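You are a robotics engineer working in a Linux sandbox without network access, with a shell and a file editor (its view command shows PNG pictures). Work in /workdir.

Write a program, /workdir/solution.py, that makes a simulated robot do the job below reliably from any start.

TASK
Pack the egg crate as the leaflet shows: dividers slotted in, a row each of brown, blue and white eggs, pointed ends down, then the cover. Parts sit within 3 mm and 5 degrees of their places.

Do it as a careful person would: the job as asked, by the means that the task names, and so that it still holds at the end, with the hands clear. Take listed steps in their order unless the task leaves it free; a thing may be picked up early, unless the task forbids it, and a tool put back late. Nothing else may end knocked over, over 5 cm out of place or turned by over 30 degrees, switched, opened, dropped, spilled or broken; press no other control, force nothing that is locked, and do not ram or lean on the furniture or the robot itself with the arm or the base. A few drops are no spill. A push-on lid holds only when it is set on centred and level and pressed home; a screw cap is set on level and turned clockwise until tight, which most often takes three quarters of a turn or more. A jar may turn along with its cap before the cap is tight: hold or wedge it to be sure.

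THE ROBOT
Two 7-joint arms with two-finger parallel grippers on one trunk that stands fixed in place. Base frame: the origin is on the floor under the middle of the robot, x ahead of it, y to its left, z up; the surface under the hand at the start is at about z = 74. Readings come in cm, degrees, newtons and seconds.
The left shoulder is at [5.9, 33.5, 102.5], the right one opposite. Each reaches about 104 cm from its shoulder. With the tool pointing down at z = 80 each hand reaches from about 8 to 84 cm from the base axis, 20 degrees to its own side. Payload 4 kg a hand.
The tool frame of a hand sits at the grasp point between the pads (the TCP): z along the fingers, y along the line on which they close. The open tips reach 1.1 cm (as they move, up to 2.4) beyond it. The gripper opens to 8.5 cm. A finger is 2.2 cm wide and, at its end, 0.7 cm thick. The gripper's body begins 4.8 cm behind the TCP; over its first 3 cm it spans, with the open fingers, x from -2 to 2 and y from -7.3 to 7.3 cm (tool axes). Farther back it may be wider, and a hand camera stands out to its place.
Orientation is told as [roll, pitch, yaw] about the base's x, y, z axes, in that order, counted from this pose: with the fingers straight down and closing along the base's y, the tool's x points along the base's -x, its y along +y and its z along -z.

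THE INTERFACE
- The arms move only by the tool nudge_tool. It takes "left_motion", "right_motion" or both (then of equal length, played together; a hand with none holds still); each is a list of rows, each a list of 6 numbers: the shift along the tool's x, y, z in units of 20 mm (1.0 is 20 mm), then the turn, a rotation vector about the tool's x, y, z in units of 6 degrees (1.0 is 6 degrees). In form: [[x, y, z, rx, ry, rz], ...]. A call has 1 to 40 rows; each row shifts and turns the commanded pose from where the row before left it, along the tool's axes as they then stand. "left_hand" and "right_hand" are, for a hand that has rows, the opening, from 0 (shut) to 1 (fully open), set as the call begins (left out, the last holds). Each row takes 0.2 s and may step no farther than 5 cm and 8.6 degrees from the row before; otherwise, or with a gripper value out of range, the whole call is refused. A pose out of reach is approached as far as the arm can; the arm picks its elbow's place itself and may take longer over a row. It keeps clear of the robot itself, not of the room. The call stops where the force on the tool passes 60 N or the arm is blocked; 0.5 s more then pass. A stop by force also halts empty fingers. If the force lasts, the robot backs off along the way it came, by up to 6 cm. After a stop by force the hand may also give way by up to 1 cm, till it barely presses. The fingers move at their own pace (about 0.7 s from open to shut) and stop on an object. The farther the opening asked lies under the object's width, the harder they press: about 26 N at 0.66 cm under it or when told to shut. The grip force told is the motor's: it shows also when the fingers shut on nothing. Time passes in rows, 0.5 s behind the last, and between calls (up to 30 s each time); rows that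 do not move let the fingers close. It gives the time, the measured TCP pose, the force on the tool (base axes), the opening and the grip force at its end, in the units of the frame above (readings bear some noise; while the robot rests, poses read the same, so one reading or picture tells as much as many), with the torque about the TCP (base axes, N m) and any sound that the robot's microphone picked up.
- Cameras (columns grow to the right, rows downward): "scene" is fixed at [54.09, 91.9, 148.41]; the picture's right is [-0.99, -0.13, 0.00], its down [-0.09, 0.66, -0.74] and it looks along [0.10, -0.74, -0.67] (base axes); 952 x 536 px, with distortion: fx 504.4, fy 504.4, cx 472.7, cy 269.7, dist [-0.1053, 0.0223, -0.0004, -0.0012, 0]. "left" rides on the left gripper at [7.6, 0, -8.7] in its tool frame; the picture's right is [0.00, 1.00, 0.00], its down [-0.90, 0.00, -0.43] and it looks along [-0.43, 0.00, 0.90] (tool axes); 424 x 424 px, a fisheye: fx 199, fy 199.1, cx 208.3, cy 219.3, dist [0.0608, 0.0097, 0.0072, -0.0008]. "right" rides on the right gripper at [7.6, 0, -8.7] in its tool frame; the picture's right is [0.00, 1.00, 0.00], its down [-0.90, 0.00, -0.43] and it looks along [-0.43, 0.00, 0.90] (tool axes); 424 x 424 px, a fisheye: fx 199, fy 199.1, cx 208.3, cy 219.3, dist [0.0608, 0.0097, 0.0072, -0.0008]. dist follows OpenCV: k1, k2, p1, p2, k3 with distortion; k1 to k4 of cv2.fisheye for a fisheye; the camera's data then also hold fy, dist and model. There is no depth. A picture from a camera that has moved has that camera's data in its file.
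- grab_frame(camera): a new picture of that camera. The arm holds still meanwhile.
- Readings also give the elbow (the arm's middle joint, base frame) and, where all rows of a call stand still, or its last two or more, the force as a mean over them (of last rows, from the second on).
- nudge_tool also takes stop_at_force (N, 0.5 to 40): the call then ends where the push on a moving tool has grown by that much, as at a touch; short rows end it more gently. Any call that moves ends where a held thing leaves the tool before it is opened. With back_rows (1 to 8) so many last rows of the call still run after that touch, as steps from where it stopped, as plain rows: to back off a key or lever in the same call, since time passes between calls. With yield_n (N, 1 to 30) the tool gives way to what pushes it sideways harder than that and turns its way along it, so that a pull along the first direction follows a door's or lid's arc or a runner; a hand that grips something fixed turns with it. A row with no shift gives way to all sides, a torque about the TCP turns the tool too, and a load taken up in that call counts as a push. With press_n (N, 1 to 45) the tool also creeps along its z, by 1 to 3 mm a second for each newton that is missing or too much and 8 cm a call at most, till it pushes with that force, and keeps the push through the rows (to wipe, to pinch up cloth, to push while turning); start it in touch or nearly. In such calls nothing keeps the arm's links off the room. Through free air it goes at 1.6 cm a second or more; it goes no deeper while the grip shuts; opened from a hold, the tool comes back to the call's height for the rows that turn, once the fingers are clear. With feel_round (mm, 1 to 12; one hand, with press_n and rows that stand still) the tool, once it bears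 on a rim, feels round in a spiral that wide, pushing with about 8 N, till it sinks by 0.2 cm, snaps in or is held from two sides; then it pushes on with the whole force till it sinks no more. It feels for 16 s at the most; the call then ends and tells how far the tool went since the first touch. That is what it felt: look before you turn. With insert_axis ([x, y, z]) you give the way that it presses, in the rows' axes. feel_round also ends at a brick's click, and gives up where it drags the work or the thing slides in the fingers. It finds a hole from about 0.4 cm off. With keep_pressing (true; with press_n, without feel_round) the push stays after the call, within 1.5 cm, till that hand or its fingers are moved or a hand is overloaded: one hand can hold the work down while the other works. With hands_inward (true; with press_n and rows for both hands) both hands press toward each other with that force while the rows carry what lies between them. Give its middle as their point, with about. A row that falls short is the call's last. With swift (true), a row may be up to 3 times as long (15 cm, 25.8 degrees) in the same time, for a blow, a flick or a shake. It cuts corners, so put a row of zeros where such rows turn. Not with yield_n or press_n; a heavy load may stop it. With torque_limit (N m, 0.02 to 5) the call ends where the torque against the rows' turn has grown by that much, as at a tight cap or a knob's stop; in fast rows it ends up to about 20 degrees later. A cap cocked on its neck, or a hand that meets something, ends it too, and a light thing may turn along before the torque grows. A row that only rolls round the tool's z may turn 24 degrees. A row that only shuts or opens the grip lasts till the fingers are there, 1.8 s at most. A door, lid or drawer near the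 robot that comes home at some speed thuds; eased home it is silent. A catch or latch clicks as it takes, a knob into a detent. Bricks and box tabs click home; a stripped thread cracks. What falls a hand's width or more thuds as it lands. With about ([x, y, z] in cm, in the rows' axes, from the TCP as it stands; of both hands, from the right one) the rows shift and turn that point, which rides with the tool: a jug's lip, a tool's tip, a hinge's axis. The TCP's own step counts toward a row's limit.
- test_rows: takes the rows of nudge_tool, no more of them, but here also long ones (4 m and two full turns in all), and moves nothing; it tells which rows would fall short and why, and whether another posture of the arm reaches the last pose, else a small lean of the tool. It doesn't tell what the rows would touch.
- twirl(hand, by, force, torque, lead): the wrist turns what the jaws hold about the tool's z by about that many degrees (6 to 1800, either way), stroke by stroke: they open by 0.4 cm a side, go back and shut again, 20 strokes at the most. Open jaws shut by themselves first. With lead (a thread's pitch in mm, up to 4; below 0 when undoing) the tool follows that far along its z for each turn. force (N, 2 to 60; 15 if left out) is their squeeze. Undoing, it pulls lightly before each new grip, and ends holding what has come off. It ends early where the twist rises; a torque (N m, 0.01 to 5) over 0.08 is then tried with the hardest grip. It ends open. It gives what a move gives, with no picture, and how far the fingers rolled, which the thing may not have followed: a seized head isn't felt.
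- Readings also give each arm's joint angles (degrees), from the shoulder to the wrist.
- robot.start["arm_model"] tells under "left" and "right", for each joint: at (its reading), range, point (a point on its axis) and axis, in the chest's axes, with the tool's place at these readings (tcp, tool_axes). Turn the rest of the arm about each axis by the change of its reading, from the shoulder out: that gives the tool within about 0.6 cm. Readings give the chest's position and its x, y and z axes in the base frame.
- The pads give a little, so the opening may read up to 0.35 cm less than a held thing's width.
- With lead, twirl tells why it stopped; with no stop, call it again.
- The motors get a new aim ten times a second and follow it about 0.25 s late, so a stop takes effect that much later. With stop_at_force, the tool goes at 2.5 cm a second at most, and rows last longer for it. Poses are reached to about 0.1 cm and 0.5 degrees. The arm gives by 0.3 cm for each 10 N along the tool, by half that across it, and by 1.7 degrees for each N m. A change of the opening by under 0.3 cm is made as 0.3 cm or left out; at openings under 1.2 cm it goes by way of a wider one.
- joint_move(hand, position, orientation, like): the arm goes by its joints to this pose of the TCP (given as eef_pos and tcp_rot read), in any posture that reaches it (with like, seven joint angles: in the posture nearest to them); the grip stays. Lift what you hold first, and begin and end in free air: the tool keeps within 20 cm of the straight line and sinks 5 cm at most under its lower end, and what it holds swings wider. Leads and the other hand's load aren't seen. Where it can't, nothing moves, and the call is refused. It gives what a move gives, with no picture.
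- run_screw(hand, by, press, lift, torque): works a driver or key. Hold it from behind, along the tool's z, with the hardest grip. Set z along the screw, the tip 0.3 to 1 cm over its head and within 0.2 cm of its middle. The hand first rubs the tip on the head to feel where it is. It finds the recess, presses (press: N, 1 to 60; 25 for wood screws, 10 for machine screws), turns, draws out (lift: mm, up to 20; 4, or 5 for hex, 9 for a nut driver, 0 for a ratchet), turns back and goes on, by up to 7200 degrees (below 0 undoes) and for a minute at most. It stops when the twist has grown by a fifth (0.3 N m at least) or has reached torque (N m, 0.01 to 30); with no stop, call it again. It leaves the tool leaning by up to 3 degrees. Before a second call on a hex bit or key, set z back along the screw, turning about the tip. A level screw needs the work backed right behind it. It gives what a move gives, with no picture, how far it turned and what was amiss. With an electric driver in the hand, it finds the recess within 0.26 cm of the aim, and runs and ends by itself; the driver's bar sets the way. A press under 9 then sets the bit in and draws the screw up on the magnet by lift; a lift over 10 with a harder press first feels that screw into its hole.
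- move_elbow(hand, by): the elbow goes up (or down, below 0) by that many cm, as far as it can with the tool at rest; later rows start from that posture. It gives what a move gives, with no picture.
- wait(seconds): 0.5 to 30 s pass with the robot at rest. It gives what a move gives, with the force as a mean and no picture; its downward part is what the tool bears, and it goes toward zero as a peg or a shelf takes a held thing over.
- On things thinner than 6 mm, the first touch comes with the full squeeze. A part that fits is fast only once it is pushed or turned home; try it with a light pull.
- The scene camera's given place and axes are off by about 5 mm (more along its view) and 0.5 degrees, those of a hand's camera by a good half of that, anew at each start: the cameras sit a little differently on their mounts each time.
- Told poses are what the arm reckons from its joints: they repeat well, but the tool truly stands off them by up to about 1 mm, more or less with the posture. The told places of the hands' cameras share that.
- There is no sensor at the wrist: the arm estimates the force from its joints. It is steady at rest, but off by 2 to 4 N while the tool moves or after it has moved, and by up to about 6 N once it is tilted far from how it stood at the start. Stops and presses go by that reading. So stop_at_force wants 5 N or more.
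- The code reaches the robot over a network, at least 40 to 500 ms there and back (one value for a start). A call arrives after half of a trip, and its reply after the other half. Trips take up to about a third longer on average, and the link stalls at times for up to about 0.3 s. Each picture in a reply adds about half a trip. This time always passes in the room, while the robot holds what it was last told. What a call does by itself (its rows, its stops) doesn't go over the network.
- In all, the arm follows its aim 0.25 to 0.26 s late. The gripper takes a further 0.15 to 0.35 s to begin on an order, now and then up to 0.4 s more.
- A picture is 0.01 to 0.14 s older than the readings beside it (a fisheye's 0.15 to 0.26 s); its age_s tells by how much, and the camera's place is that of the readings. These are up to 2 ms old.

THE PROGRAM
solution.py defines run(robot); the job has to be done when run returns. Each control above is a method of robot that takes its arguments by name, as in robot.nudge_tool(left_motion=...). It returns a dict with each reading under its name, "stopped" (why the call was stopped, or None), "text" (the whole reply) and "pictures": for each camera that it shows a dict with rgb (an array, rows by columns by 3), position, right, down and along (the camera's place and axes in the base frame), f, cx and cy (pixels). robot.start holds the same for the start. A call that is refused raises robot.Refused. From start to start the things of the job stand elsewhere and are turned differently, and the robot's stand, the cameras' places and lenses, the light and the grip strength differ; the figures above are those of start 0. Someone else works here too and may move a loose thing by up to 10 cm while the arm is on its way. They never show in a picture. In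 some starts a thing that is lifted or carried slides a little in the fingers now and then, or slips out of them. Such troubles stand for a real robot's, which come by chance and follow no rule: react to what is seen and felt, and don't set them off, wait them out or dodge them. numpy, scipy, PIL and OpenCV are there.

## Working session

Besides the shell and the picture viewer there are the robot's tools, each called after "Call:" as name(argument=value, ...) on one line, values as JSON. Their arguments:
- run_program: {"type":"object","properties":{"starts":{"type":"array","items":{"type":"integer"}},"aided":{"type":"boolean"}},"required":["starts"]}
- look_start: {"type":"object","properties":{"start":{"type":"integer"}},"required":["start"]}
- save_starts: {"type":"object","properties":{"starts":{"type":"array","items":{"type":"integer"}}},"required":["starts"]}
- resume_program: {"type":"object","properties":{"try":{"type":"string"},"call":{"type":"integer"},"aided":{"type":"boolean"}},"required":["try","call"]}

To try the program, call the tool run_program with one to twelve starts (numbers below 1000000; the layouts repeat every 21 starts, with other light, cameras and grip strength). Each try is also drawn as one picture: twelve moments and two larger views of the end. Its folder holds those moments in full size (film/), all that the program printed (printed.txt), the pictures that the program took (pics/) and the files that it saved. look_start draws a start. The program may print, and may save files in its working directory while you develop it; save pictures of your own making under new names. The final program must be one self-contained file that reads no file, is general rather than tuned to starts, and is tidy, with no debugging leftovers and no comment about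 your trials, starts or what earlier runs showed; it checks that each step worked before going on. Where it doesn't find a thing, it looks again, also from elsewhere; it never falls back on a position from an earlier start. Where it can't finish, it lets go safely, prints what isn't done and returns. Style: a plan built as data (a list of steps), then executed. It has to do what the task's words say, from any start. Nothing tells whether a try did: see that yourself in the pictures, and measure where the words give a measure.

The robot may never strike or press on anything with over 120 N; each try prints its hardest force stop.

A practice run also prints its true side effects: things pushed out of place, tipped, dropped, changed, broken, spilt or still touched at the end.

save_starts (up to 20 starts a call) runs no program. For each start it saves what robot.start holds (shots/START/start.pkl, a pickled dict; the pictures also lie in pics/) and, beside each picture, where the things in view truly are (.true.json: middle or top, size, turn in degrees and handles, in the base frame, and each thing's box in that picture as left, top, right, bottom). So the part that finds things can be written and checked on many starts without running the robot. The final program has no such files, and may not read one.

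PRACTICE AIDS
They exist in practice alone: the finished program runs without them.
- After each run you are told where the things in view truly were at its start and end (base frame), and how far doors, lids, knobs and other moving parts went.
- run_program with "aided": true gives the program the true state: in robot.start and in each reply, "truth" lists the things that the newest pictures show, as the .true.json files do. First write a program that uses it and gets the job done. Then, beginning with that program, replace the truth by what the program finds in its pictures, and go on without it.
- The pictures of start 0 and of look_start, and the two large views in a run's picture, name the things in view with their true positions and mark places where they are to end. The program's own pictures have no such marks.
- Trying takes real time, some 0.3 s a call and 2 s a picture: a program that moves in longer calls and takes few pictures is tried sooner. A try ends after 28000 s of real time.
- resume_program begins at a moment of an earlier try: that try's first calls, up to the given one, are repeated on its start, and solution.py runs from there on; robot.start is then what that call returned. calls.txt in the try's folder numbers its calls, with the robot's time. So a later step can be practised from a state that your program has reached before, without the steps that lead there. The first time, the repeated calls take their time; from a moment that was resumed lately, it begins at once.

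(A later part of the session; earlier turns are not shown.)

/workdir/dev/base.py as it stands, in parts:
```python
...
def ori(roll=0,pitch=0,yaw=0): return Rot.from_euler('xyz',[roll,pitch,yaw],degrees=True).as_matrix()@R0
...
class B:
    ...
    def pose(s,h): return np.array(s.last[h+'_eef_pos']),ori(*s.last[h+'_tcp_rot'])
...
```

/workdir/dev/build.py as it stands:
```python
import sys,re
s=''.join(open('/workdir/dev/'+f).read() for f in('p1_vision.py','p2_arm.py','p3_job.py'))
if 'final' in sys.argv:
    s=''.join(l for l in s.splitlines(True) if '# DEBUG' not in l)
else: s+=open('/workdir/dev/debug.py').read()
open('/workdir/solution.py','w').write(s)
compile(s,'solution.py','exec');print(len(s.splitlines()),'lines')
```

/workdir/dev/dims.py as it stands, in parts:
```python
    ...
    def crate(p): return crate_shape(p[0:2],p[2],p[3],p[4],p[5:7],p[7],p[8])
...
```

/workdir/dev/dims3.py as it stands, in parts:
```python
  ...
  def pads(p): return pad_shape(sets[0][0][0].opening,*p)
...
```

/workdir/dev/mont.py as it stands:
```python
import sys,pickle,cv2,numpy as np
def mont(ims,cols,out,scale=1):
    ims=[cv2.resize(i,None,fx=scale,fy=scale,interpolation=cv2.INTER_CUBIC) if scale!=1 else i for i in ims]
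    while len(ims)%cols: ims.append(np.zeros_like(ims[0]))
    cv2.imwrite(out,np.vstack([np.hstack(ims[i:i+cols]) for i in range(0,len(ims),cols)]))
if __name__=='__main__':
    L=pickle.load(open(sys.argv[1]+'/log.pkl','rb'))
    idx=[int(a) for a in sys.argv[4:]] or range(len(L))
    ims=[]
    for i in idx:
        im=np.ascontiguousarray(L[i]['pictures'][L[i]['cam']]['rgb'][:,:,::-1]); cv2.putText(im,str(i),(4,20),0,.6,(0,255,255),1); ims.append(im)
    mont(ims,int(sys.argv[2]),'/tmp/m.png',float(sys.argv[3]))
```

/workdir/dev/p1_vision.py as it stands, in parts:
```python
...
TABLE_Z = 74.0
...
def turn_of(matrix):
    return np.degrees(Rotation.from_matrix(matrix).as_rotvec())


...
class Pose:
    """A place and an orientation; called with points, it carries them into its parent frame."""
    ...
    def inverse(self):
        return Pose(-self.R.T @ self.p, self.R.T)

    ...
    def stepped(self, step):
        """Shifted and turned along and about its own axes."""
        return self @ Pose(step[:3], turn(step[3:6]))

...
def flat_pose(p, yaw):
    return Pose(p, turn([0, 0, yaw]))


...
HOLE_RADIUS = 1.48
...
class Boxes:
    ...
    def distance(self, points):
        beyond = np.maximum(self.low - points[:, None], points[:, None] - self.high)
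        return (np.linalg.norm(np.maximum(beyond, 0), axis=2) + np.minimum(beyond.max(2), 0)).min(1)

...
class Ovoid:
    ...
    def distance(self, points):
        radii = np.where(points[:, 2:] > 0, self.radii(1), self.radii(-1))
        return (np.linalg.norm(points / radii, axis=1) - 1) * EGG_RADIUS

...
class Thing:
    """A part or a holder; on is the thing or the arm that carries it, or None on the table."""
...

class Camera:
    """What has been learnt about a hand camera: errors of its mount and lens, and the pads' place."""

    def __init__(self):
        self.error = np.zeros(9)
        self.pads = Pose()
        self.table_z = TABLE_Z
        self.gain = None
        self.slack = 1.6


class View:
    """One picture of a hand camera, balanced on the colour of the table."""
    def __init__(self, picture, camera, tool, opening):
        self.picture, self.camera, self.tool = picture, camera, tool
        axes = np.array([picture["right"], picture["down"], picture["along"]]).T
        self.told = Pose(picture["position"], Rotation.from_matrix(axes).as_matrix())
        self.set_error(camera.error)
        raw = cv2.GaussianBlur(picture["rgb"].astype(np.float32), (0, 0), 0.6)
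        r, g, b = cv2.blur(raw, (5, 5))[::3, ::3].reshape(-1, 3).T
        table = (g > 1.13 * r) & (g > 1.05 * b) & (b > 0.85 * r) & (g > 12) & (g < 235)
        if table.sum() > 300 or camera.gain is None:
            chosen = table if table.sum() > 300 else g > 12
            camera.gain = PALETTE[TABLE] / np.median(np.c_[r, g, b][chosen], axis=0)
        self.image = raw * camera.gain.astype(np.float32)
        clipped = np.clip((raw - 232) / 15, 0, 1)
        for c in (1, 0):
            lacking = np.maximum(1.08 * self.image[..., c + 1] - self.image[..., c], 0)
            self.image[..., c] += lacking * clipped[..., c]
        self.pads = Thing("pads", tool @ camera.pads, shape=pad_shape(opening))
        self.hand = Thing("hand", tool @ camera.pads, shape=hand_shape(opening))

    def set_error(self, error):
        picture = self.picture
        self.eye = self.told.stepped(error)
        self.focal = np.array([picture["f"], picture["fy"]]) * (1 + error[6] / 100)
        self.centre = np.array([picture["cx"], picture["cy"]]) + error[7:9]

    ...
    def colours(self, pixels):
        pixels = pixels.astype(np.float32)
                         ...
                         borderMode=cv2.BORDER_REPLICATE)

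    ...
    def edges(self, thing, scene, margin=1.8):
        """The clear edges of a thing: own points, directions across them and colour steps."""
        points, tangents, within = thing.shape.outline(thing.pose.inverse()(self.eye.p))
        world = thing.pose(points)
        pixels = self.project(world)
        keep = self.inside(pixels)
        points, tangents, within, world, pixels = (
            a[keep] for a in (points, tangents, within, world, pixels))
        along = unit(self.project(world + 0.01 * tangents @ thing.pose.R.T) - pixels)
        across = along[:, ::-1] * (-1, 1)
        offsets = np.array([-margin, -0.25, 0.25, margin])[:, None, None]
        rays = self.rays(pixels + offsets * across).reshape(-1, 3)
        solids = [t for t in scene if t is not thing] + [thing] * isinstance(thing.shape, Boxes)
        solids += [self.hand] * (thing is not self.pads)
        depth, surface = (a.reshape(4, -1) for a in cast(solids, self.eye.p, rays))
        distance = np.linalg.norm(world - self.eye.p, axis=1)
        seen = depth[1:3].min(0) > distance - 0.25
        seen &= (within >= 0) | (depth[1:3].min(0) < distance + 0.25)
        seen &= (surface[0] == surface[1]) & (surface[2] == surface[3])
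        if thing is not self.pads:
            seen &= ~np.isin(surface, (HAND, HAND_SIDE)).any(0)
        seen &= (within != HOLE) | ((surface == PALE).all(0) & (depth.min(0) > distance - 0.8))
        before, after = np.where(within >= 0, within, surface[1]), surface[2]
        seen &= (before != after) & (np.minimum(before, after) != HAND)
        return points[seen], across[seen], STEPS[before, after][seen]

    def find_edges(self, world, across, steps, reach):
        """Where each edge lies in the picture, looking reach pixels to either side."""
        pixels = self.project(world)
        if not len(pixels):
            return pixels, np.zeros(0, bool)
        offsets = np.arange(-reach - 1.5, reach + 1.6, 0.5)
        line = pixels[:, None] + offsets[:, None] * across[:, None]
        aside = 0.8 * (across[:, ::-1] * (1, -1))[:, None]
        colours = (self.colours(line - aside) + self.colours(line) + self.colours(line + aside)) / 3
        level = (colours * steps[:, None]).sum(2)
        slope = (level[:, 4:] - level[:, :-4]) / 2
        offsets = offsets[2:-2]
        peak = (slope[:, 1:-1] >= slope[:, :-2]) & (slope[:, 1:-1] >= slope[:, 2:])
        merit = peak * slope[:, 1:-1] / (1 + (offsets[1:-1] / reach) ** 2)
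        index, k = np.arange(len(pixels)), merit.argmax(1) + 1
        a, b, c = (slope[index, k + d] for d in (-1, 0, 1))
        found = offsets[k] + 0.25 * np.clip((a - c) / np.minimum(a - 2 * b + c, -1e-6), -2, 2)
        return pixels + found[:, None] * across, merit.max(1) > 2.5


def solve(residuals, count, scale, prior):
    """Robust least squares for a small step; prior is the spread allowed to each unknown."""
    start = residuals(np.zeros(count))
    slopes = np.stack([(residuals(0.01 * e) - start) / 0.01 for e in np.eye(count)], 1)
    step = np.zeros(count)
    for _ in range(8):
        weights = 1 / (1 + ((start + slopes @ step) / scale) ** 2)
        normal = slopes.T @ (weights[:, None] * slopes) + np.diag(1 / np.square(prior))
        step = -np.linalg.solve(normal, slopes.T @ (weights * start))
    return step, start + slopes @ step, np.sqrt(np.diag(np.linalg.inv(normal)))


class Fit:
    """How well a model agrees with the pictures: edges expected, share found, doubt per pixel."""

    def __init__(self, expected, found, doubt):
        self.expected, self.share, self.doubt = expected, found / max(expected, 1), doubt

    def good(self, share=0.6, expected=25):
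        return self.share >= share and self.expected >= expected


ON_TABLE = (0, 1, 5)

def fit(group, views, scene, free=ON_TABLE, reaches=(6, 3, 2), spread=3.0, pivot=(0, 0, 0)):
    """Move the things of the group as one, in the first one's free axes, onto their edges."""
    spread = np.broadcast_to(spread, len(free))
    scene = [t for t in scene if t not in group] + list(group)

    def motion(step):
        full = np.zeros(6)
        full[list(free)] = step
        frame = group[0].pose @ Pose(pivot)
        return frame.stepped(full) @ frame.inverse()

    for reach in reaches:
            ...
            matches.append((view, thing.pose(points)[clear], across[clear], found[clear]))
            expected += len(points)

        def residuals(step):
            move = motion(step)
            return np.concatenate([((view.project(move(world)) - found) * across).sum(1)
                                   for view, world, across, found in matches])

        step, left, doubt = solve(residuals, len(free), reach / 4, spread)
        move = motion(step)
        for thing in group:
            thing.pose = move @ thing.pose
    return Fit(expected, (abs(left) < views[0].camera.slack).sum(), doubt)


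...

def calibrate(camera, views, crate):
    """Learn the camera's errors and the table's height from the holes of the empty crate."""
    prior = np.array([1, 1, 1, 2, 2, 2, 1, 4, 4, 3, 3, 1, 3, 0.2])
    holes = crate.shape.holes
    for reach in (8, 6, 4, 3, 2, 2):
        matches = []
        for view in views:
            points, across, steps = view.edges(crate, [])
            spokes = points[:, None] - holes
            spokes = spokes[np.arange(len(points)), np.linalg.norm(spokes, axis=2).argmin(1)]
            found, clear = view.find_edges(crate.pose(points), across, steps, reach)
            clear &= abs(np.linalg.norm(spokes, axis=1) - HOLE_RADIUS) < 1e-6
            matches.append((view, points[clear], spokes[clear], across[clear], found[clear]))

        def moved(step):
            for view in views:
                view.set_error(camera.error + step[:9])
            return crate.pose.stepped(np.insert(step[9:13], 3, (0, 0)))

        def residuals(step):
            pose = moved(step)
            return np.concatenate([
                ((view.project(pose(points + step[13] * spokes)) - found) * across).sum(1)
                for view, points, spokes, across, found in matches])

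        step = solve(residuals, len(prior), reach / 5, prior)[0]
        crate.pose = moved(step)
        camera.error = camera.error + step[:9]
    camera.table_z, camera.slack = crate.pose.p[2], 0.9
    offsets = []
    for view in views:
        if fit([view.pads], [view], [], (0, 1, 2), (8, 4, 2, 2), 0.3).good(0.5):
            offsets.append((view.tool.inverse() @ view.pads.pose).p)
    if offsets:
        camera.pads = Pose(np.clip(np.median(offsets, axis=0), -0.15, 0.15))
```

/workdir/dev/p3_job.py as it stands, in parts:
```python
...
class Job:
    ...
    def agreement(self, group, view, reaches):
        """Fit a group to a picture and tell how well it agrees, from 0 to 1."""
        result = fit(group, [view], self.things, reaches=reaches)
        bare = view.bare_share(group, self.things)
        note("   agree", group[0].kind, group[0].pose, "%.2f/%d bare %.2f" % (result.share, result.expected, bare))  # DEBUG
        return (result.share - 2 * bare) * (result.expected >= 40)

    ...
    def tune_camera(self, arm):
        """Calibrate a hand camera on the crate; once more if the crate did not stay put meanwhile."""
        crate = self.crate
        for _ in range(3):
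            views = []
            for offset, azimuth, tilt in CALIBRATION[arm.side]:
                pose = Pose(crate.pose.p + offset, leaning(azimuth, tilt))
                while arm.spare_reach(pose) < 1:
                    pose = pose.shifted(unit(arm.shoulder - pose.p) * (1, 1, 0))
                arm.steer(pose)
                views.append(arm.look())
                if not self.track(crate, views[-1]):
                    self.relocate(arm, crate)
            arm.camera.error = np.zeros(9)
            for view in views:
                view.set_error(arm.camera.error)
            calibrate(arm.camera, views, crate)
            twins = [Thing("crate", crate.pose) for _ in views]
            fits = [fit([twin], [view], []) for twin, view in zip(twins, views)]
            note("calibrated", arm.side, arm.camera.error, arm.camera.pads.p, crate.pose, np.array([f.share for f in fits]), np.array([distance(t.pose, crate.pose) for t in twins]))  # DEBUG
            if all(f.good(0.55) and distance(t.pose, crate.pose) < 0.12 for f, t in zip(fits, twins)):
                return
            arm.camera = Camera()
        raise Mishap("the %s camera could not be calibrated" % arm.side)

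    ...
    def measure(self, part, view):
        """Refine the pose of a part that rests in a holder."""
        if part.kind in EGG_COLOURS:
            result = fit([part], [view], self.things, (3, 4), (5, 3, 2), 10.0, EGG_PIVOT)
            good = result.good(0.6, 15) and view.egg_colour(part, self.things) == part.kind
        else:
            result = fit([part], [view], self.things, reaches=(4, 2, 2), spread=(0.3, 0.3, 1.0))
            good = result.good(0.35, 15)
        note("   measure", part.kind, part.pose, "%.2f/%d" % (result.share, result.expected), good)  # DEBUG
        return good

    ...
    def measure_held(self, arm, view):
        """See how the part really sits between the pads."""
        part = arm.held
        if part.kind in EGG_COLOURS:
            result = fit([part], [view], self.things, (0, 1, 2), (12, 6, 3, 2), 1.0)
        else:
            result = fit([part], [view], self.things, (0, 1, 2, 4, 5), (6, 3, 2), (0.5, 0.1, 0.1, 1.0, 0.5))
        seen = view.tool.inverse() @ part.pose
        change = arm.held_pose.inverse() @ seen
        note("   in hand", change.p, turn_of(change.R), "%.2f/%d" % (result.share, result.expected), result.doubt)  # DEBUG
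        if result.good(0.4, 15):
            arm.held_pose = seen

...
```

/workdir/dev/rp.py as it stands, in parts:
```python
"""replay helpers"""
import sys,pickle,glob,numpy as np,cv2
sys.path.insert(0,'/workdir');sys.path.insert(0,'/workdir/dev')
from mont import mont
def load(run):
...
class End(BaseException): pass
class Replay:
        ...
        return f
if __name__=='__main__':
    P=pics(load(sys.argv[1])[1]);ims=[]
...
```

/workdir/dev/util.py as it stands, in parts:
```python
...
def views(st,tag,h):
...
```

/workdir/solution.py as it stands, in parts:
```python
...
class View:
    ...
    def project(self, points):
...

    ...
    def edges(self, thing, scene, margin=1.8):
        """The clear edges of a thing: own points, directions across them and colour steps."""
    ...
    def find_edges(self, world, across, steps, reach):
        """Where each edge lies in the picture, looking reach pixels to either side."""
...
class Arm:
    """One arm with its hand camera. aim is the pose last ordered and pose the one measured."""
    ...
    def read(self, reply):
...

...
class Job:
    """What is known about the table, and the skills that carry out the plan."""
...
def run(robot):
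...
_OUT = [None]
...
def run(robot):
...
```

View /tmp/m.png

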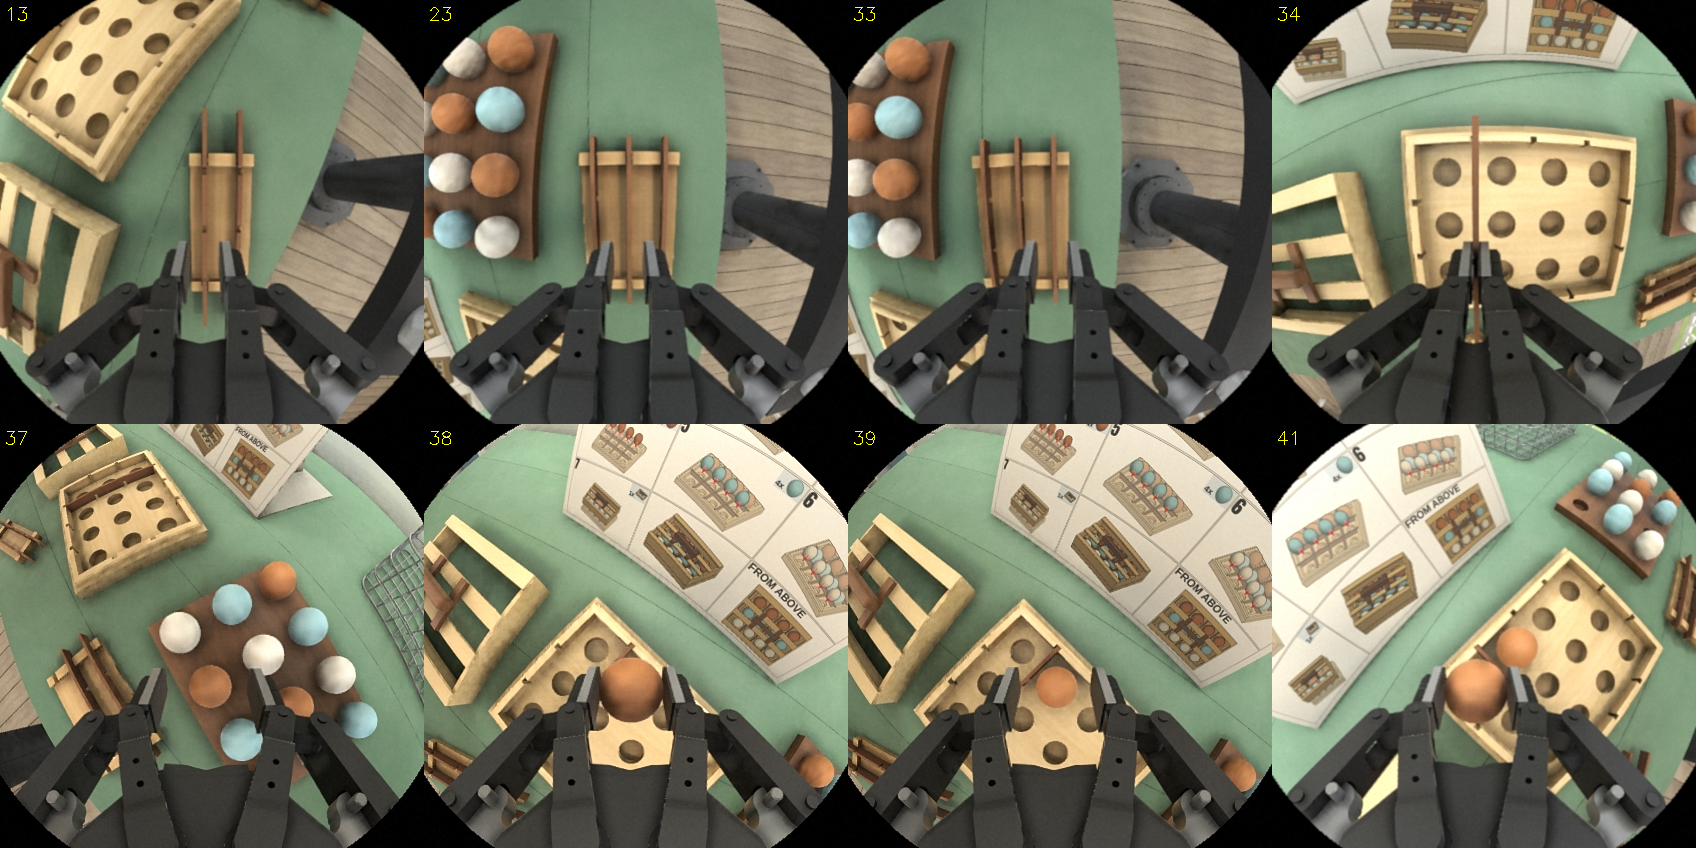

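```bash
cd /workdir && cat > dev/ov.py <<'E'
"""replay and draw overlays: ov.py run cols scale crop(x0,y0,x1,y1) pic..."""
import sys;sys.path.insert(0,'/workdir/dev')
from rp import *
import solution as S
def draw(v,things,scene,s=2,reach=2,crop=None):
    im=cv2.resize(np.ascontiguousarray(np.clip(v.image*.95,0,255).astype(np.uint8)[:,:,::-1]),None,fx=s,fy=s,interpolation=cv2.INTER_CUBIC)
    for t in things:
        P,n,w=v.edges(t,scene)
        if not len(P): continue
        X=t.pose(P);q,ok=v.find_edges(X,n,w,reach);u=v.project(X);r=abs(((u-q)*n).sum(1))
        for a,o,e in zip(u,ok,r): cv2.circle(im,tuple(np.round(((a+.5)*s-.5)*16).astype(int)),12,(0,0,255) if not o else (255,0,0) if e<.9 else (0,255,255),-1,cv2.LINE_AA,4)
    if crop: im=im[int(crop[1]*s):int(crop[3]*s),int(crop[0]*s):int(crop[2]*s)]
    return np.ascontiguousarray(im)
def states(run,want=None,quiet=True):
    """{picture: (view, things after it was used, job)}"""
    import copy
    out={};n=[0];job=[None];pend=[]
    init=S.Job.__init__
    def ji(s,r): job[0]=s;init(s,r)
    S.Job.__init__=ji
    def flush():
        while pend:
            i,v,held=pend.pop();out[i]=(v,[copy.copy(t) for t in job[0].things],held)
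            if want and i>=max(want): raise End()
    look,play=S.Arm.look,S.Arm.play
    def lk(s):
        flush();v=look(s)
        if not want or n[0] in want: pend.append((n[0],v,copy.copy(s.held)))
        n[0]+=1;return v
    def pl(s,*a,**k): flush();return play(s,*a,**k)
    S.Arm.look,S.Arm.play=lk,pl
    if quiet: S._OUT[0]=open('/dev/null','w')
    try: S.run(Replay(run));flush()
    except End: pass
    S.Arm.look,S.Arm.play,S.Job.__init__=look,play,init
    return out
if __name__=='__main__':
    want=[int(a) for a in sys.argv[5:]];st=states(sys.argv[1],want);ims=[]
    for i in want:
        if i not in st: print('missing',i);continue
        v,T,h=st[i];im=draw(v,T,T,float(sys.argv[3]),2,eval(sys.argv[4]));cv2.putText(im,str(i),(4,20),0,.6,(0,255,255),1);ims.append(im)
    mont(ims,int(sys.argv[2]),'/tmp/m.png')
E
python3 dev/ov.py 008 3 4 140,200,280,330 38 41 50 62 39 42
```

```text
far long divider: it is not in its holder
far long divider: it is not in its holder
far long divider: it is not in its holder
far long divider: it is not in its holder
far long divider: it is not in its holder
near long divider: it is not in its holder
near long divider: it is not in its holder
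near long divider: it is not in its holder
near long divider: it is not in its holder
near long divider: it is not in its holder
middle short divider: it is not in its holder
middle short divider: it is not in its holder
middle short divider: it is not in its holder
middle short divider: it is not in its holder
middle short divider: it is not in its holder
right short divider: it is not in its holder
right short divider: it is not in its holder
right short divider: it is not in its holder
right short divider: it is not in its holder
right short divider: it is not in its holder
```

View /tmp/m.png

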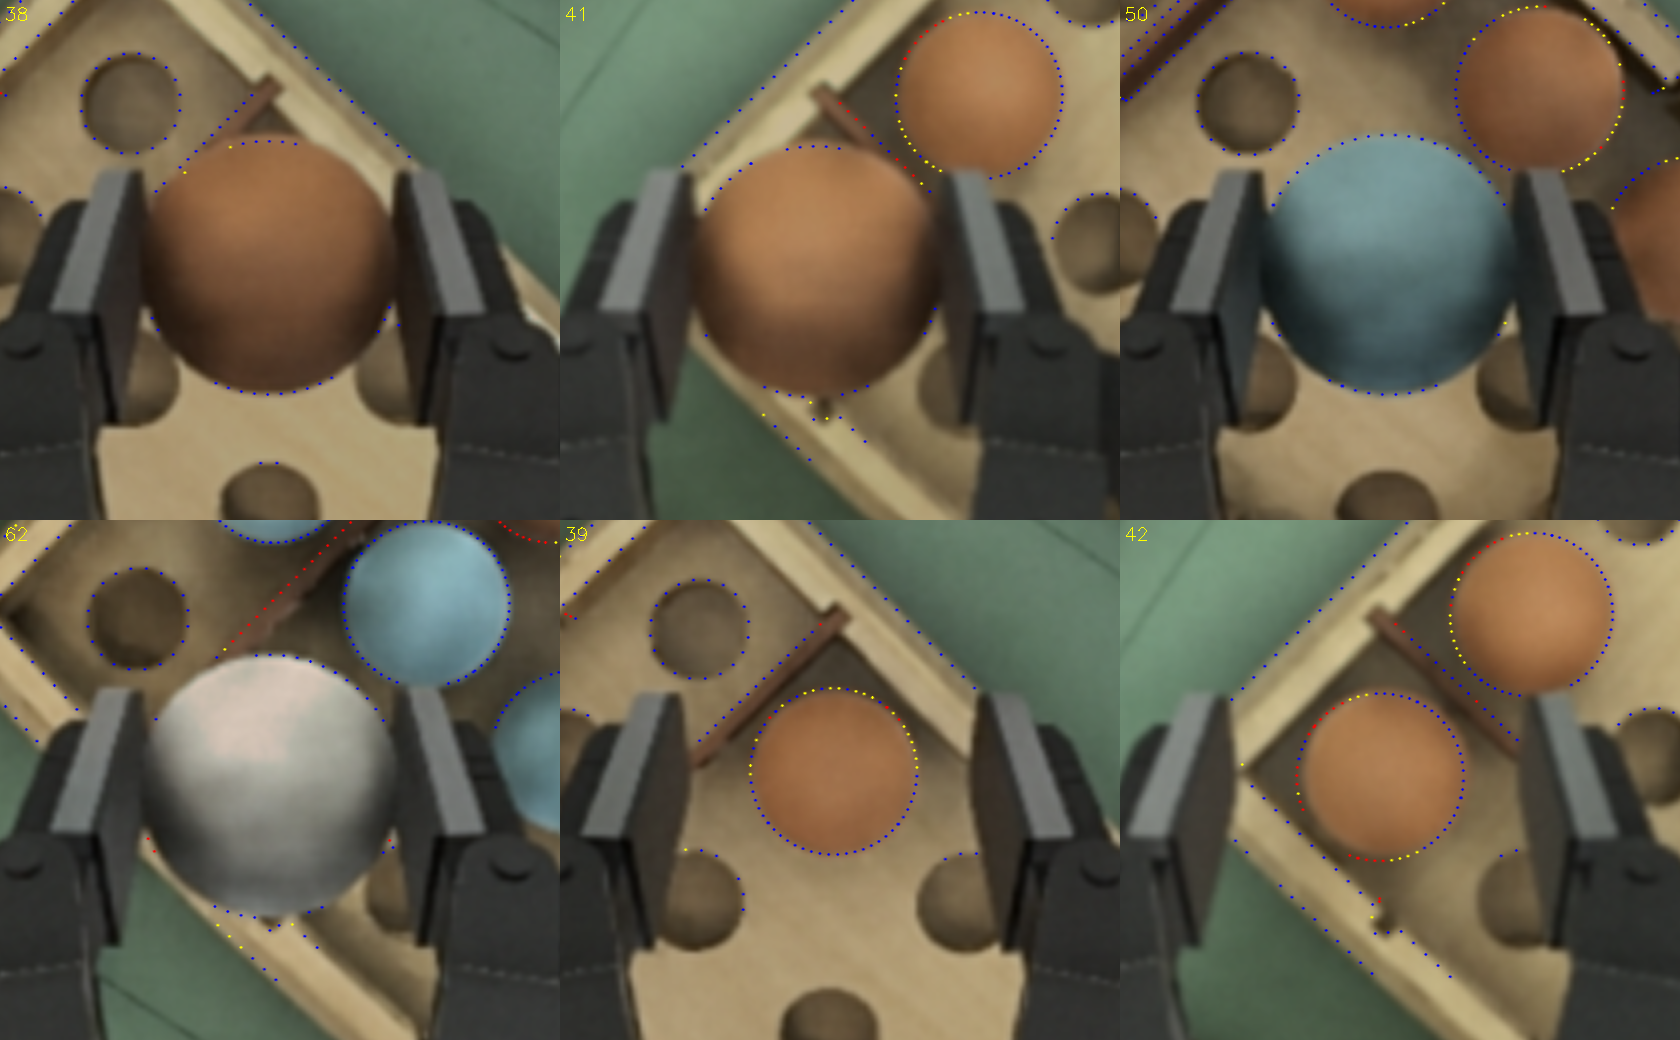

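```bash
cd /workdir && python3 - <<'E'
s=open('dev/p1_vision.py').read()
s=s.replace('''        seen &= (within >= 0) | (depth[1:3].min(0) < distance + 0.25)
        seen &= (surface[0] == surface[1]) & (surface[2] == surface[3])
        if thing is not self.pads:
            seen &= ~np.isin(surface, (HAND, HAND_SIDE)).any(0)
''','''        if thing is not self.pads:
            seen &= ~np.isin(surface, (HAND, HAND_SIDE)).any(0)
        if isinstance(thing.shape, Ovoid):
            return points[seen], across[seen], np.zeros((seen.sum(), 3))
        seen &= (within >= 0) | (depth[1:3].min(0) < distance + 0.25)
        seen &= (surface[0] == surface[1]) & (surface[2] == surface[3])
''')
s=s.replace('''"""The clear edges of a thing: own points, directions across them and colour steps."""''','''"""The clear edges of a thing: own points, directions across them and colour steps.

        An egg's outline has no colour step, as the shade round it varies too much.
        """''')
s=s.replace('''        level = (colours * steps[:, None]).sum(2)
        slope = (level[:, 4:] - level[:, :-4]) / 2
''','''        change = (colours[:, 4:] - colours[:, :-4]) / 2
        slope = np.where(steps.any(1)[:, None], (change * steps[:, None]).sum(2),
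                         0.6 * np.linalg.norm(change, axis=2))
''')
a=s.index('def solve');b=s.index('class Fit')
s=s[:a]+'''def solve(residuals, so_far, prior, scale):
    """A robust least-squares step for unknowns that have come so far and have a prior spread."""
    step, stiffness = np.zeros(len(so_far)), np.diag(1 / np.square(prior))
    start = residuals(step)
    slopes = np.stack([(residuals(0.01 * e) - start) / 0.01 for e in np.eye(len(step))], 1)
    for _ in range(10):
        weighted = slopes.T / (1 + ((start + slopes @ step) / scale) ** 2)
        step = -np.linalg.solve(weighted @ slopes + stiffness, weighted @ start + stiffness @ so_far)
    return step, start + slopes @ step


'''+s[b:]
a=s.index('class Fit');b=s.index('ON_TABLE = ')
s=s[:a]+'''class Fit:
    """How well a model agrees with the pictures: edges expected and the share of them found."""

    def __init__(self, expected, found):
        self.expected, self.share = expected, found / max(expected, 1)

    def good(self, share, expected=15):
        return self.share >= share and self.expected >= expected


'''+s[b:]
s=s.replace("    spread = np.broadcast_to(spread, len(free))\n","    spread, so_far = np.broadcast_to(spread, len(free)), np.zeros(len(free))\n")
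s=s.replace('''        step, left, doubt = solve(residuals, len(free), reach / 4, spread)
''','''        step, left = solve(residuals, so_far, spread, reach / 4)
        so_far += step
''')
s=s.replace("slack).sum(), doubt)","slack).sum())")
a=s.index('def calibrate')
s=s[:a]+'''def calibrate(camera, views, crate):
    """Learn a camera's errors, its pads and the table's height from views of the empty crate.

    The unknowns are the mount (6), the lens (3), the crate (4), the size of its holes and the pads (3).
    """
    prior = np.array([1, 1, 1, 2, 2, 2, 0.7, 4, 4, 3, 3, 0.1, 3, 0.2, 0.05, 0.05, 0.05])
    state, start = np.zeros(len(prior)), Pose([*crate.pose.p[:2], TABLE_Z], crate.pose.R)

    def apply(state):
        camera.error, camera.pads = state[:9], Pose(state[14:])
        crate.pose = start.stepped(np.insert(state[9:13], 3, (0, 0)))
        for view in views:
            view.set_error(camera.error)
            view.pads.pose = view.hand.pose = view.tool @ camera.pads

    def match(view, thing, reach):
        points, across, steps = view.edges(thing, [])
        found, clear = view.find_edges(thing.pose(points), across, steps, reach)
        spokes = np.zeros_like(points)
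        if thing is crate:
            spokes = points[:, None] - crate.shape.holes
            spokes = spokes[np.arange(len(points)), np.linalg.norm(spokes, axis=2).argmin(1)]
            clear &= abs(np.linalg.norm(spokes, axis=1) - HOLE_RADIUS) < 1e-6
        return view, thing, points[clear], spokes[clear], across[clear], found[clear]

    def residuals(step):
        apply(state + step)
        swell = state[13] + step[13]
        return np.concatenate([
            ((view.project(thing.pose(points + swell * spokes)) - found) * across).sum(1)
            for view, thing, points, spokes, across, found in matches])

    apply(state)
    for stage, reach in enumerate((8, 6, 4, 5, 3, 2, 2)):
        matches = [match(view, crate, reach) for view in views]
        matches += [match(view, view.pads, reach) for view in views if stage >= 3]
        state = state + solve(residuals, state, prior, reach / 5)[0]
        apply(state)
    camera.table_z, camera.slack = crate.pose.p[2], 0.9
'''
open('dev/p1_vision.py','w').write(s)

s=open('dev/p3_job.py').read()
s=s.replace('''            arm.camera.error = np.zeros(9)
            for view in views:
                view.set_error(arm.camera.error)
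''','')
s=s.replace(", result.doubt)  # DEBUG",")  # DEBUG")
s=s.replace("good = result.good(0.35, 15)","good = result.good(0.15)")
open('dev/p3_job.py','w').write(s)
E
python3 dev/build.py
cat > dev/t6.py <<'E'
import sys;sys.path.insert(0,'/workdir/dev')
from rp import *
from solution import *
from base import ori
def show(tag,h,cam,vs,c):
    calibrate(cam,vs,c);tw=[Thing('crate',c.pose) for v in vs];f=[fit([t],[v],[]) for t,v in zip(tw,vs)]
    print(tag,h,cam.error,cam.pads.p,c.pose,'yaw %.2f'%c.pose.yaw,np.array([x.share for x in f]).mean().round(2),max(distance(t.pose,c.pose) for t in tw).round(3))
for st in (0,3,11,14,23):
    L=pickle.load(open('/workdir/runs/005_start%d/log.pkl'%st,'rb'));cr=L[0]['truth0'][0]
    for h in('left','right'):
        cam=Camera();vs=[View(d['pictures'][h],cam,Pose(d['prev'][h+'_eef_pos'],ori(*d['prev'][h+'_tcp_rot'])),d['prev'][h+'_opening']) for d in L if d['tag']=='crate' and d['cam']==h]
        show(st,h,cam,vs,Thing('crate',flat_pose([*cr['centre'][:2],74],cr['yaw'])))
for run,hs in(('007',['right']),('008',['left','right'])):
    start,calls=load(run);G=[(calls[i-1][2],c[2]['pictures']) for i,c in enumerate(calls) if c[0]=='grab_frame']
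    for h in hs:
        cam=Camera();vs=[View(p[h],cam,Pose(r[h+'_eef_pos'],ori(*r[h+'_tcp_rot'])),r[h+'_opening']) for r,p in (G[2:7] if h=='right' else G[7:13])]
        show(run,h,cam,vs,Thing('crate',flat_pose([71,15.1,74],-101)))
E
python3 dev/t6.py
```

```text
1173 lines
0 left [ 0.29 -0.16 -0.42  0.35 -0.17  0.16  0.14 -1.09 -1.2 ] [-0.04  0.07 -0.01] <70.79 14.89 73.94 y-101.5 t0.0> yaw -101.53 0.81 0.021
0 right [ 0.15 -0.15 -0.25  0.55 -0.05 -0.16 -0.22  0.13 -2.24] [-0.03  0.03  0.03] <70.87 14.94 73.96 y-101.5 t0.0> yaw -101.46 0.82 0.024
3 left [ 0.07 -0.35  0.36  0.13 -0.18  0.11 -0.32 -0.85 -2.47] [-0.05  0.01 -0.06] <72.82 13.61 74.06 y-82.1 t0.0> yaw -82.10 0.8 0.033
3 right [ 0.07 -0.32 -0.23 -0.04  0.02 -0.05 -0.11 -1.05 -1.93] [-0.06  0.06 -0.  ] <72.87 13.56 73.96 y-82.1 t0.0> yaw -82.09 0.88 0.02
11 left [-0.3   0.2   0.02  0.29 -0.72 -0.16 -0.38 -3.66 -1.36] [-0.09  0.01 -0.06] <73.02 12.74 74.00 y-86.3 t0.0> yaw -86.35 0.71 0.034
11 right [ 0.14  0.41 -0.35 -0.01  0.02  0.14  0.05 -0.93 -0.61] [-0.05  0.01  0.02] <73.07 12.65 73.98 y-86.3 t0.0> yaw -86.34 0.75 0.024
14 left [-0.   -0.18 -0.25  0.17 -0.5   0.11 -0.26 -1.63 -1.63] [-0.07 -0.   -0.06] <68.37 15.61 74.05 y-85.8 t0.0> yaw -85.76 0.78 0.033
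14 right [-0.02 -0.04 -0.1   0.04 -0.14 -0.1  -0.18 -0.96 -0.97] [-0.07  0.03  0.01] <68.46 15.60 73.93 y-85.7 t0.0> yaw -85.70 0.82 0.025
23 left [-0.1  -0.22  0.06  0.25 -0.1  -0.26 -0.25 -0.64 -1.92] [-0.02  0.07 -0.03] <68.66 13.17 74.01 y-89.5 t0.0> yaw -89.55 0.86 0.02
23 right [-0.27  0.19  0.41  0.52 -0.54  0.   -0.48 -1.77 -1.27] [-0.05 -0.01 -0.05] <68.57 13.36 73.99 y-89.5 t0.0> yaw -89.55 0.87 0.013
007 right [ 0.1  -0.09 -0.23 -0.07  0.15 -0.15  0.03  0.74  0.43] [-0.05  0.    0.04] <70.87 14.95 73.87 y-101.5 t0.0> yaw -101.49 0.87 0.04
008 left [ 0.21 -0.12 -0.36  0.34 -0.42  0.67 -0.48 -2.61 -0.75] [-0.04  0.01 -0.04] <70.78 14.88 74.03 y-102.0 t0.0> yaw -102.04 0.8 0.027
008 right [ 0.08 -0.11 -0.19  0.06 -0.16 -0.23 -0.32 -0.7  -0.33] [-0.05  0.01  0.04] <70.86 14.94 73.93 y-101.4 t0.0> yaw -101.41 0.86 0.018
```

```bash
cd /workdir && cat >> dev/t6.py <<'E'
start,calls=load('008');G=[(calls[i-1][2],c[2]['pictures']) for i,c in enumerate(calls) if c[0]=='grab_frame'];h='left'
cam=Camera();cam.error=np.array([0.29,-0.16,-0.42,0.35,-0.17,0.16,0.14,-1.09,-1.2]);cam.slack=.9
for r,p in G[7:13]:
    v=View(p[h],cam,Pose(r[h+'_eef_pos'],ori(*r[h+'_tcp_rot'])),r[h+'_opening']);c=Thing('crate',flat_pose([70.79,14.89,73.94],-101.5));p0=c.pose
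    f=fit([c],[v],[],range(6));d=p0.inverse()@c.pose
    f2=fit([v.pads],[v],[],(0,1,2,5));e=v.tool.inverse()@v.pads.pose;m=v.tool.inverse()@v.told
    print(d.p,turn_of(d.R),round(f.share,2),'pads',e.p,turn_of(e.R),'mount',m.p,turn_of(m.R),p[h].get('age_s'),r['left_joint angles'])
E
python3 dev/t6.py | tail -6
```

```text
[-0.   -0.02  0.04] [-0.54  0.37 -0.06] 0.92 pads [-0.11  0.04 -0.06] [ 0.   -0.   -0.02] mount [ 7.57  0.02 -8.7 ] [-20.07 -19.96  88.4 ] 0.22 [34.1, 57.0, 29.8, 56.4, -13.3, 71.1, -87.5]
[-0.    0.02  0.02] [0.42 0.32 0.02] 0.83 pads [-0.09  0.09 -0.04] [ 0.   -0.   -0.01] mount [ 7.59  0.08 -8.7 ] [-20.01 -19.9   88.39] 0.234 [44.7, 51.0, 30.9, 77.0, 2.7, 44.5, -68.2]
[-0.   -0.04  0.02] [ 0.29 -0.03 -0.03] 0.92 pads [-0.02  0.1  -0.03] [-0.   -0.   -0.32] mount [ 7.66  0.11 -8.68] [-19.95 -20.02  88.38] 0.242 [25.6, 36.0, 8.5, 85.4, 6.0, 35.3, -23.9]
[0.07 0.01 0.03] [-0.13 -0.11 -0.12] 0.9 pads [-0.    0.14 -0.  ] [ 0.    0.   -0.22] mount [ 7.66  0.14 -8.67] [-19.94 -19.86  88.4 ] 0.225 [37.6, 44.0, 22.9, 104.0, 8.7, -0.6, -34.5]
[ 0.03 -0.03  0.03] [ 0.4  -0.59 -0.04] 0.89 pads [ 0.04  0.07 -0.02] [-0.   -0.   -0.02] mount [ 7.71  0.08 -8.68] [-19.91 -20.01  88.42] 0.218 [-13.5, 52.8, -41.8, 78.7, 26.0, 38.7, 22.9]
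[-0.03 -0.04  0.06] [-0.67 -0.33 -0.03] 0.87 pads [ 0.06 -0.04 -0.02] [ 0.   -0.   -0.17] mount [ 7.74 -0.03 -8.68] [-20.01 -20.04  88.38] 0.225 [-11.7, 63.1, -51.7, 56.3, 31.2, 72.2, 68.4]
```

```bash
cd /workdir && cat > dev/t7.py <<'E'
import sys;sys.path.insert(0,'/workdir/dev')
from rp import *
from solution import *
from base import ori
def told(p): return Pose(p['position'],Rotation.from_matrix(np.array([p['right'],p['down'],p['along']]).T).as_matrix())
for st in (0,3,11,14,23):
    L=pickle.load(open('/workdir/runs/005_start%d/log.pkl'%st,'rb'))
    for h in('left','right'):
        D=[(Pose(d['prev'][h+'_eef_pos'],ori(*d['prev'][h+'_tcp_rot'])),told(d['pictures'][h])) for d in L if d['cam']==h]
        A=np.vstack([np.c_[t.R,np.eye(3)] for t,c in D]);b=np.concatenate([c.p-t.p for t,c in D])
        x=np.linalg.lstsq(A,b,rcond=None)[0];r=(A@x-b).reshape(-1,3)
        M=[(t.inverse()@c) for t,c in D];rv=np.array([turn_of(M[0].R.T@m.R) for m in M])
        print(st,h,x,'res',r.std(0),'raw',np.std([m.p for m in M],0),'rot',np.mean([turn_of(m.R) for m in M],0),rv.std(0))
E
python3 dev/t7.py
```

```text
0 left [ 7.64 -0.   -8.69  0.01 -0.1   0.  ] res [0.02 0.01 0.01] raw [0.07 0.05 0.02] rot [-19.98 -19.98  88.43] [0.04 0.05 0.03]
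0 right [ 7.63 -0.02 -8.66  0.05  0.02 -0.04] res [0.02 0.02 0.01] raw [0.02 0.03 0.02] rot [-20.   -19.93  88.41] [0.03 0.03 0.03]
3 left [ 7.62 -0.   -8.66 -0.07  0.    0.03] res [0.02 0.02 0.01] raw [0.02 0.06 0.02] rot [-19.93 -19.97  88.3 ] [0.06 0.07 0.03]
3 right [ 7.64 -0.01 -8.68  0.01 -0.06 -0.06] res [0.02 0.02 0.01] raw [0.03 0.02 0.02] rot [-19.9  -19.9   88.29] [0.03 0.06 0.02]
11 left [ 7.65  0.   -8.69 -0.08 -0.04  0.  ] res [0.01 0.01 0.01] raw [0.05 0.06 0.02] rot [-20.   -20.04  88.44] [0.05 0.06 0.04]
11 right [ 7.71 -0.02 -8.66  0.04 -0.04 -0.07] res [0.01 0.02 0.02] raw [0.04 0.02 0.02] rot [-19.94 -20.05  88.43] [0.06 0.03 0.03]
14 left [ 7.62 -0.   -8.62 -0.06  0.01  0.07] res [0.02 0.02 0.02] raw [0.03 0.05 0.02] rot [-20.   -19.99  88.37] [0.03 0.02 0.02]
14 right [ 7.64 -0.   -8.66  0.   -0.04 -0.03] res [0.01 0.02 0.01] raw [0.02 0.02 0.01] rot [-19.97 -19.98  88.38] [0.03 0.03 0.02]
23 left [ 7.63  0.   -8.64  0.06 -0.04  0.04] res [0.02 0.01 0.02] raw [0.04 0.06 0.03] rot [-20.   -19.97  88.46] [0.06 0.05 0.02]
23 right [ 7.63 -0.01 -8.64 -0.01  0.04 -0.03] res [0.02 0.02 0.02] raw [0.02 0.02 0.02] rot [-20.01 -19.95  88.44] [0.03 0.04 0.04]
```

```bash
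cd /workdir && python3 - <<'E'
s=open('dev/p1_vision.py').read()
s=s.replace('''        self.told = Pose(picture["position"], Rotation.from_matrix(axes).as_matrix())
''','''        self.told = Pose(tool(CAMERA_ON_TOOL), Rotation.from_matrix(axes).as_matrix())
''')
s=s.replace('''class Camera:
''','''CAMERA_ON_TOOL = (7.65, 0, -8.65)


class Camera:
''')
s=s.replace('''    The unknowns are the mount (6), the lens (3), the crate (4), the size of its holes and the pads (3).
    """
    prior = np.array([1, 1, 1, 2, 2, 2, 0.7, 4, 4, 3, 3, 0.1, 3, 0.2, 0.05, 0.05, 0.05])
''','''    The unknowns are the mount (6), the lens (3), the crate (4), the size of its holes, the
    pads (3) and the arm's own small error in each view (3 each).
    """
    prior = np.array([1, 1, 1, 2, 2, 2, 0.7, 4, 4, 3, 3, 0.1, 3, 0.2] + [0.03] * 3 * (1 + len(views)))
''')
s=s.replace("Pose(state[14:])","Pose(state[14:17])")
s=s.replace('''        swell = state[13] + step[13]
        return np.concatenate([
            ((view.project(thing.pose(points + swell * spokes)) - found) * across).sum(1)
            for view, thing, points, spokes, across, found in matches])
''','''        swell, shifts = (state + step)[13], (state + step)[17:].reshape(-1, 3)
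        misses = []
        for view, thing, points, spokes, across, found in matches:
            world = thing.pose(points + swell * spokes) + shifts[views.index(view)] * (thing is crate)
            misses.append(((view.project(world) - found) * across).sum(1))
        return np.concatenate(misses)
''')
open('dev/p1_vision.py','w').write(s)
E
python3 dev/build.py; time python3 dev/t6.py
```

```text
1179 lines
0 left [ 0.32 -0.19 -0.4   0.58 -0.03  0.25 -0.16 -0.3  -2.37] [-0.02 -0.   -0.01] <70.77 14.99 73.96 y-101.6 t0.0> yaw -101.63 0.82 0.04
0 right [ 0.12 -0.19 -0.18  0.6   0.05 -0.14 -0.59  0.59 -2.89] [-0.02  0.01 -0.  ] <70.81 14.93 74.01 y-101.5 t0.0> yaw -101.46 0.81 0.024
3 left [ 0.1  -0.32  0.4  -0.02 -0.3   0.26 -0.49 -1.16 -1.82] [-0.02 -0.   -0.01] <72.91 13.60 74.02 y-82.2 t0.0> yaw -82.25 0.79 0.039
3 right [ 0.09 -0.29 -0.19 -0.07  0.11  0.01 -0.44 -0.54 -1.75] [-0.01  0.01 -0.01] <72.87 13.63 74.04 y-82.1 t0.0> yaw -82.14 0.88 0.036
11 left [-0.28  0.21 -0.04  0.42 -0.45 -0.32 -0.25 -2.53 -1.95] [-0.03 -0.01 -0.01] <73.10 12.77 73.99 y-86.2 t0.0> yaw -86.20 0.71 0.037
11 right [ 0.18  0.33 -0.32  0.03  0.19  0.08 -0.17  0.11 -0.83] [-0.   -0.01  0.  ] <73.04 12.71 74.05 y-86.3 t0.0> yaw -86.27 0.74 0.034
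14 left [ 0.   -0.2  -0.25  0.21 -0.4   0.05 -0.22 -1.19 -2.04] [-0.03  0.   -0.  ] <68.43 15.60 74.01 y-85.7 t0.0> yaw -85.71 0.79 0.034
14 right [-0.02 -0.05 -0.08  0.09 -0.14 -0.17 -0.52 -0.79 -1.31] [-0.02  0.   -0.  ] <68.46 15.66 74.01 y-85.6 t0.0> yaw -85.63 0.82 0.024
23 left [-0.18 -0.26  0.11  0.18 -0.33 -0.56 -0.39 -2.   -2.21] [-0.03  0.03 -0.01] <68.59 13.22 73.97 y-89.2 t0.0> yaw -89.24 0.87 0.041
23 right [-0.32  0.13  0.48  0.55 -0.5  -0.33 -0.68 -1.75 -2.04] [-0.01  0.02 -0.01] <68.56 13.36 74.00 y-89.2 t0.0> yaw -89.22 0.87 0.044
007 right [ 0.12 -0.16 -0.18  0.41 -0.01 -0.14 -0.57  0.23 -1.77] [-0.02  0.01 -0.01] <70.85 14.92 74.01 y-101.5 t0.0> yaw -101.48 0.85 0.039
008 left [ 0.32 -0.16 -0.36  0.39  0.09  0.21 -0.53  0.14 -1.36] [-0.02  0.   -0.01] <70.78 14.99 74.00 y-101.6 t0.0> yaw -101.59 0.8 0.053
008 right [ 0.1  -0.15 -0.18  0.29 -0.08 -0.13 -0.56 -0.2  -1.43] [-0.02  0.01 -0.  ] <70.84 14.92 74.01 y-101.5 t0.0> yaw -101.50 0.85 0.031
[-0.09 -0.04  0.01] [-0.53  0.35 -0.06] 0.92 pads [-0.03  0.02 -0.01] [-0.   -0.   -0.02] mount [ 7.65 -0.   -8.65] [-20.07 -19.96  88.4 ] 0.22 [34.1, 57.0, 29.8, 56.4, -13.3, 71.1, -87.5]
[-0.11  0.01  0.  ] [0.42 0.28 0.01] 0.83 pads [-0.03  0.02  0.01] [-0.   -0.   -0.01] mount [ 7.65 -0.   -8.65] [-20.01 -19.9   88.39] 0.234 [44.7, 51.0, 30.9, 77.0, 2.7, 44.5, -68.2]
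[-0.12 -0.05 -0.01] [ 0.27 -0.01 -0.02] 0.92 pads [-0.02 -0.01  0.  ] [ 0.    0.   -0.32] mount [ 7.65  0.   -8.65] [-19.95 -20.02  88.38] 0.242 [25.6, 36.0, 8.5, 85.4, 6.0, 35.3, -23.9]
[-0.06 -0.01  0.01] [-0.12 -0.12 -0.11] 0.9 pads [-0.01  0.    0.02] [ 0.   -0.   -0.22] mount [ 7.65  0.   -8.65] [-19.94 -19.86  88.4 ] 0.225 [37.6, 44.0, 22.9, 104.0, 8.7, -0.6, -34.5]
[-0.07 -0.02 -0.02] [ 0.4  -0.61 -0.04] 0.9 pads [-0.02 -0.01  0.01] [-0.   -0.    0.01] mount [ 7.65  0.   -8.65] [-19.91 -20.01  88.42] 0.218 [-13.5, 52.8, -41.8, 78.7, 26.0, 38.7, 22.9]
[-0.1  -0.07  0.01] [-0.68 -0.34 -0.03] 0.87 pads [-0.02 -0.01  0.  ] [ 0.    0.   -0.19] mount [ 7.65 -0.   -8.65] [-20.01 -20.04  88.38] 0.225 [-11.7, 63.1, -51.7, 56.3, 31.2, 72.2, 68.4]
real	0m21.782s
user	0m31.012s
sys	0m0.447s
```

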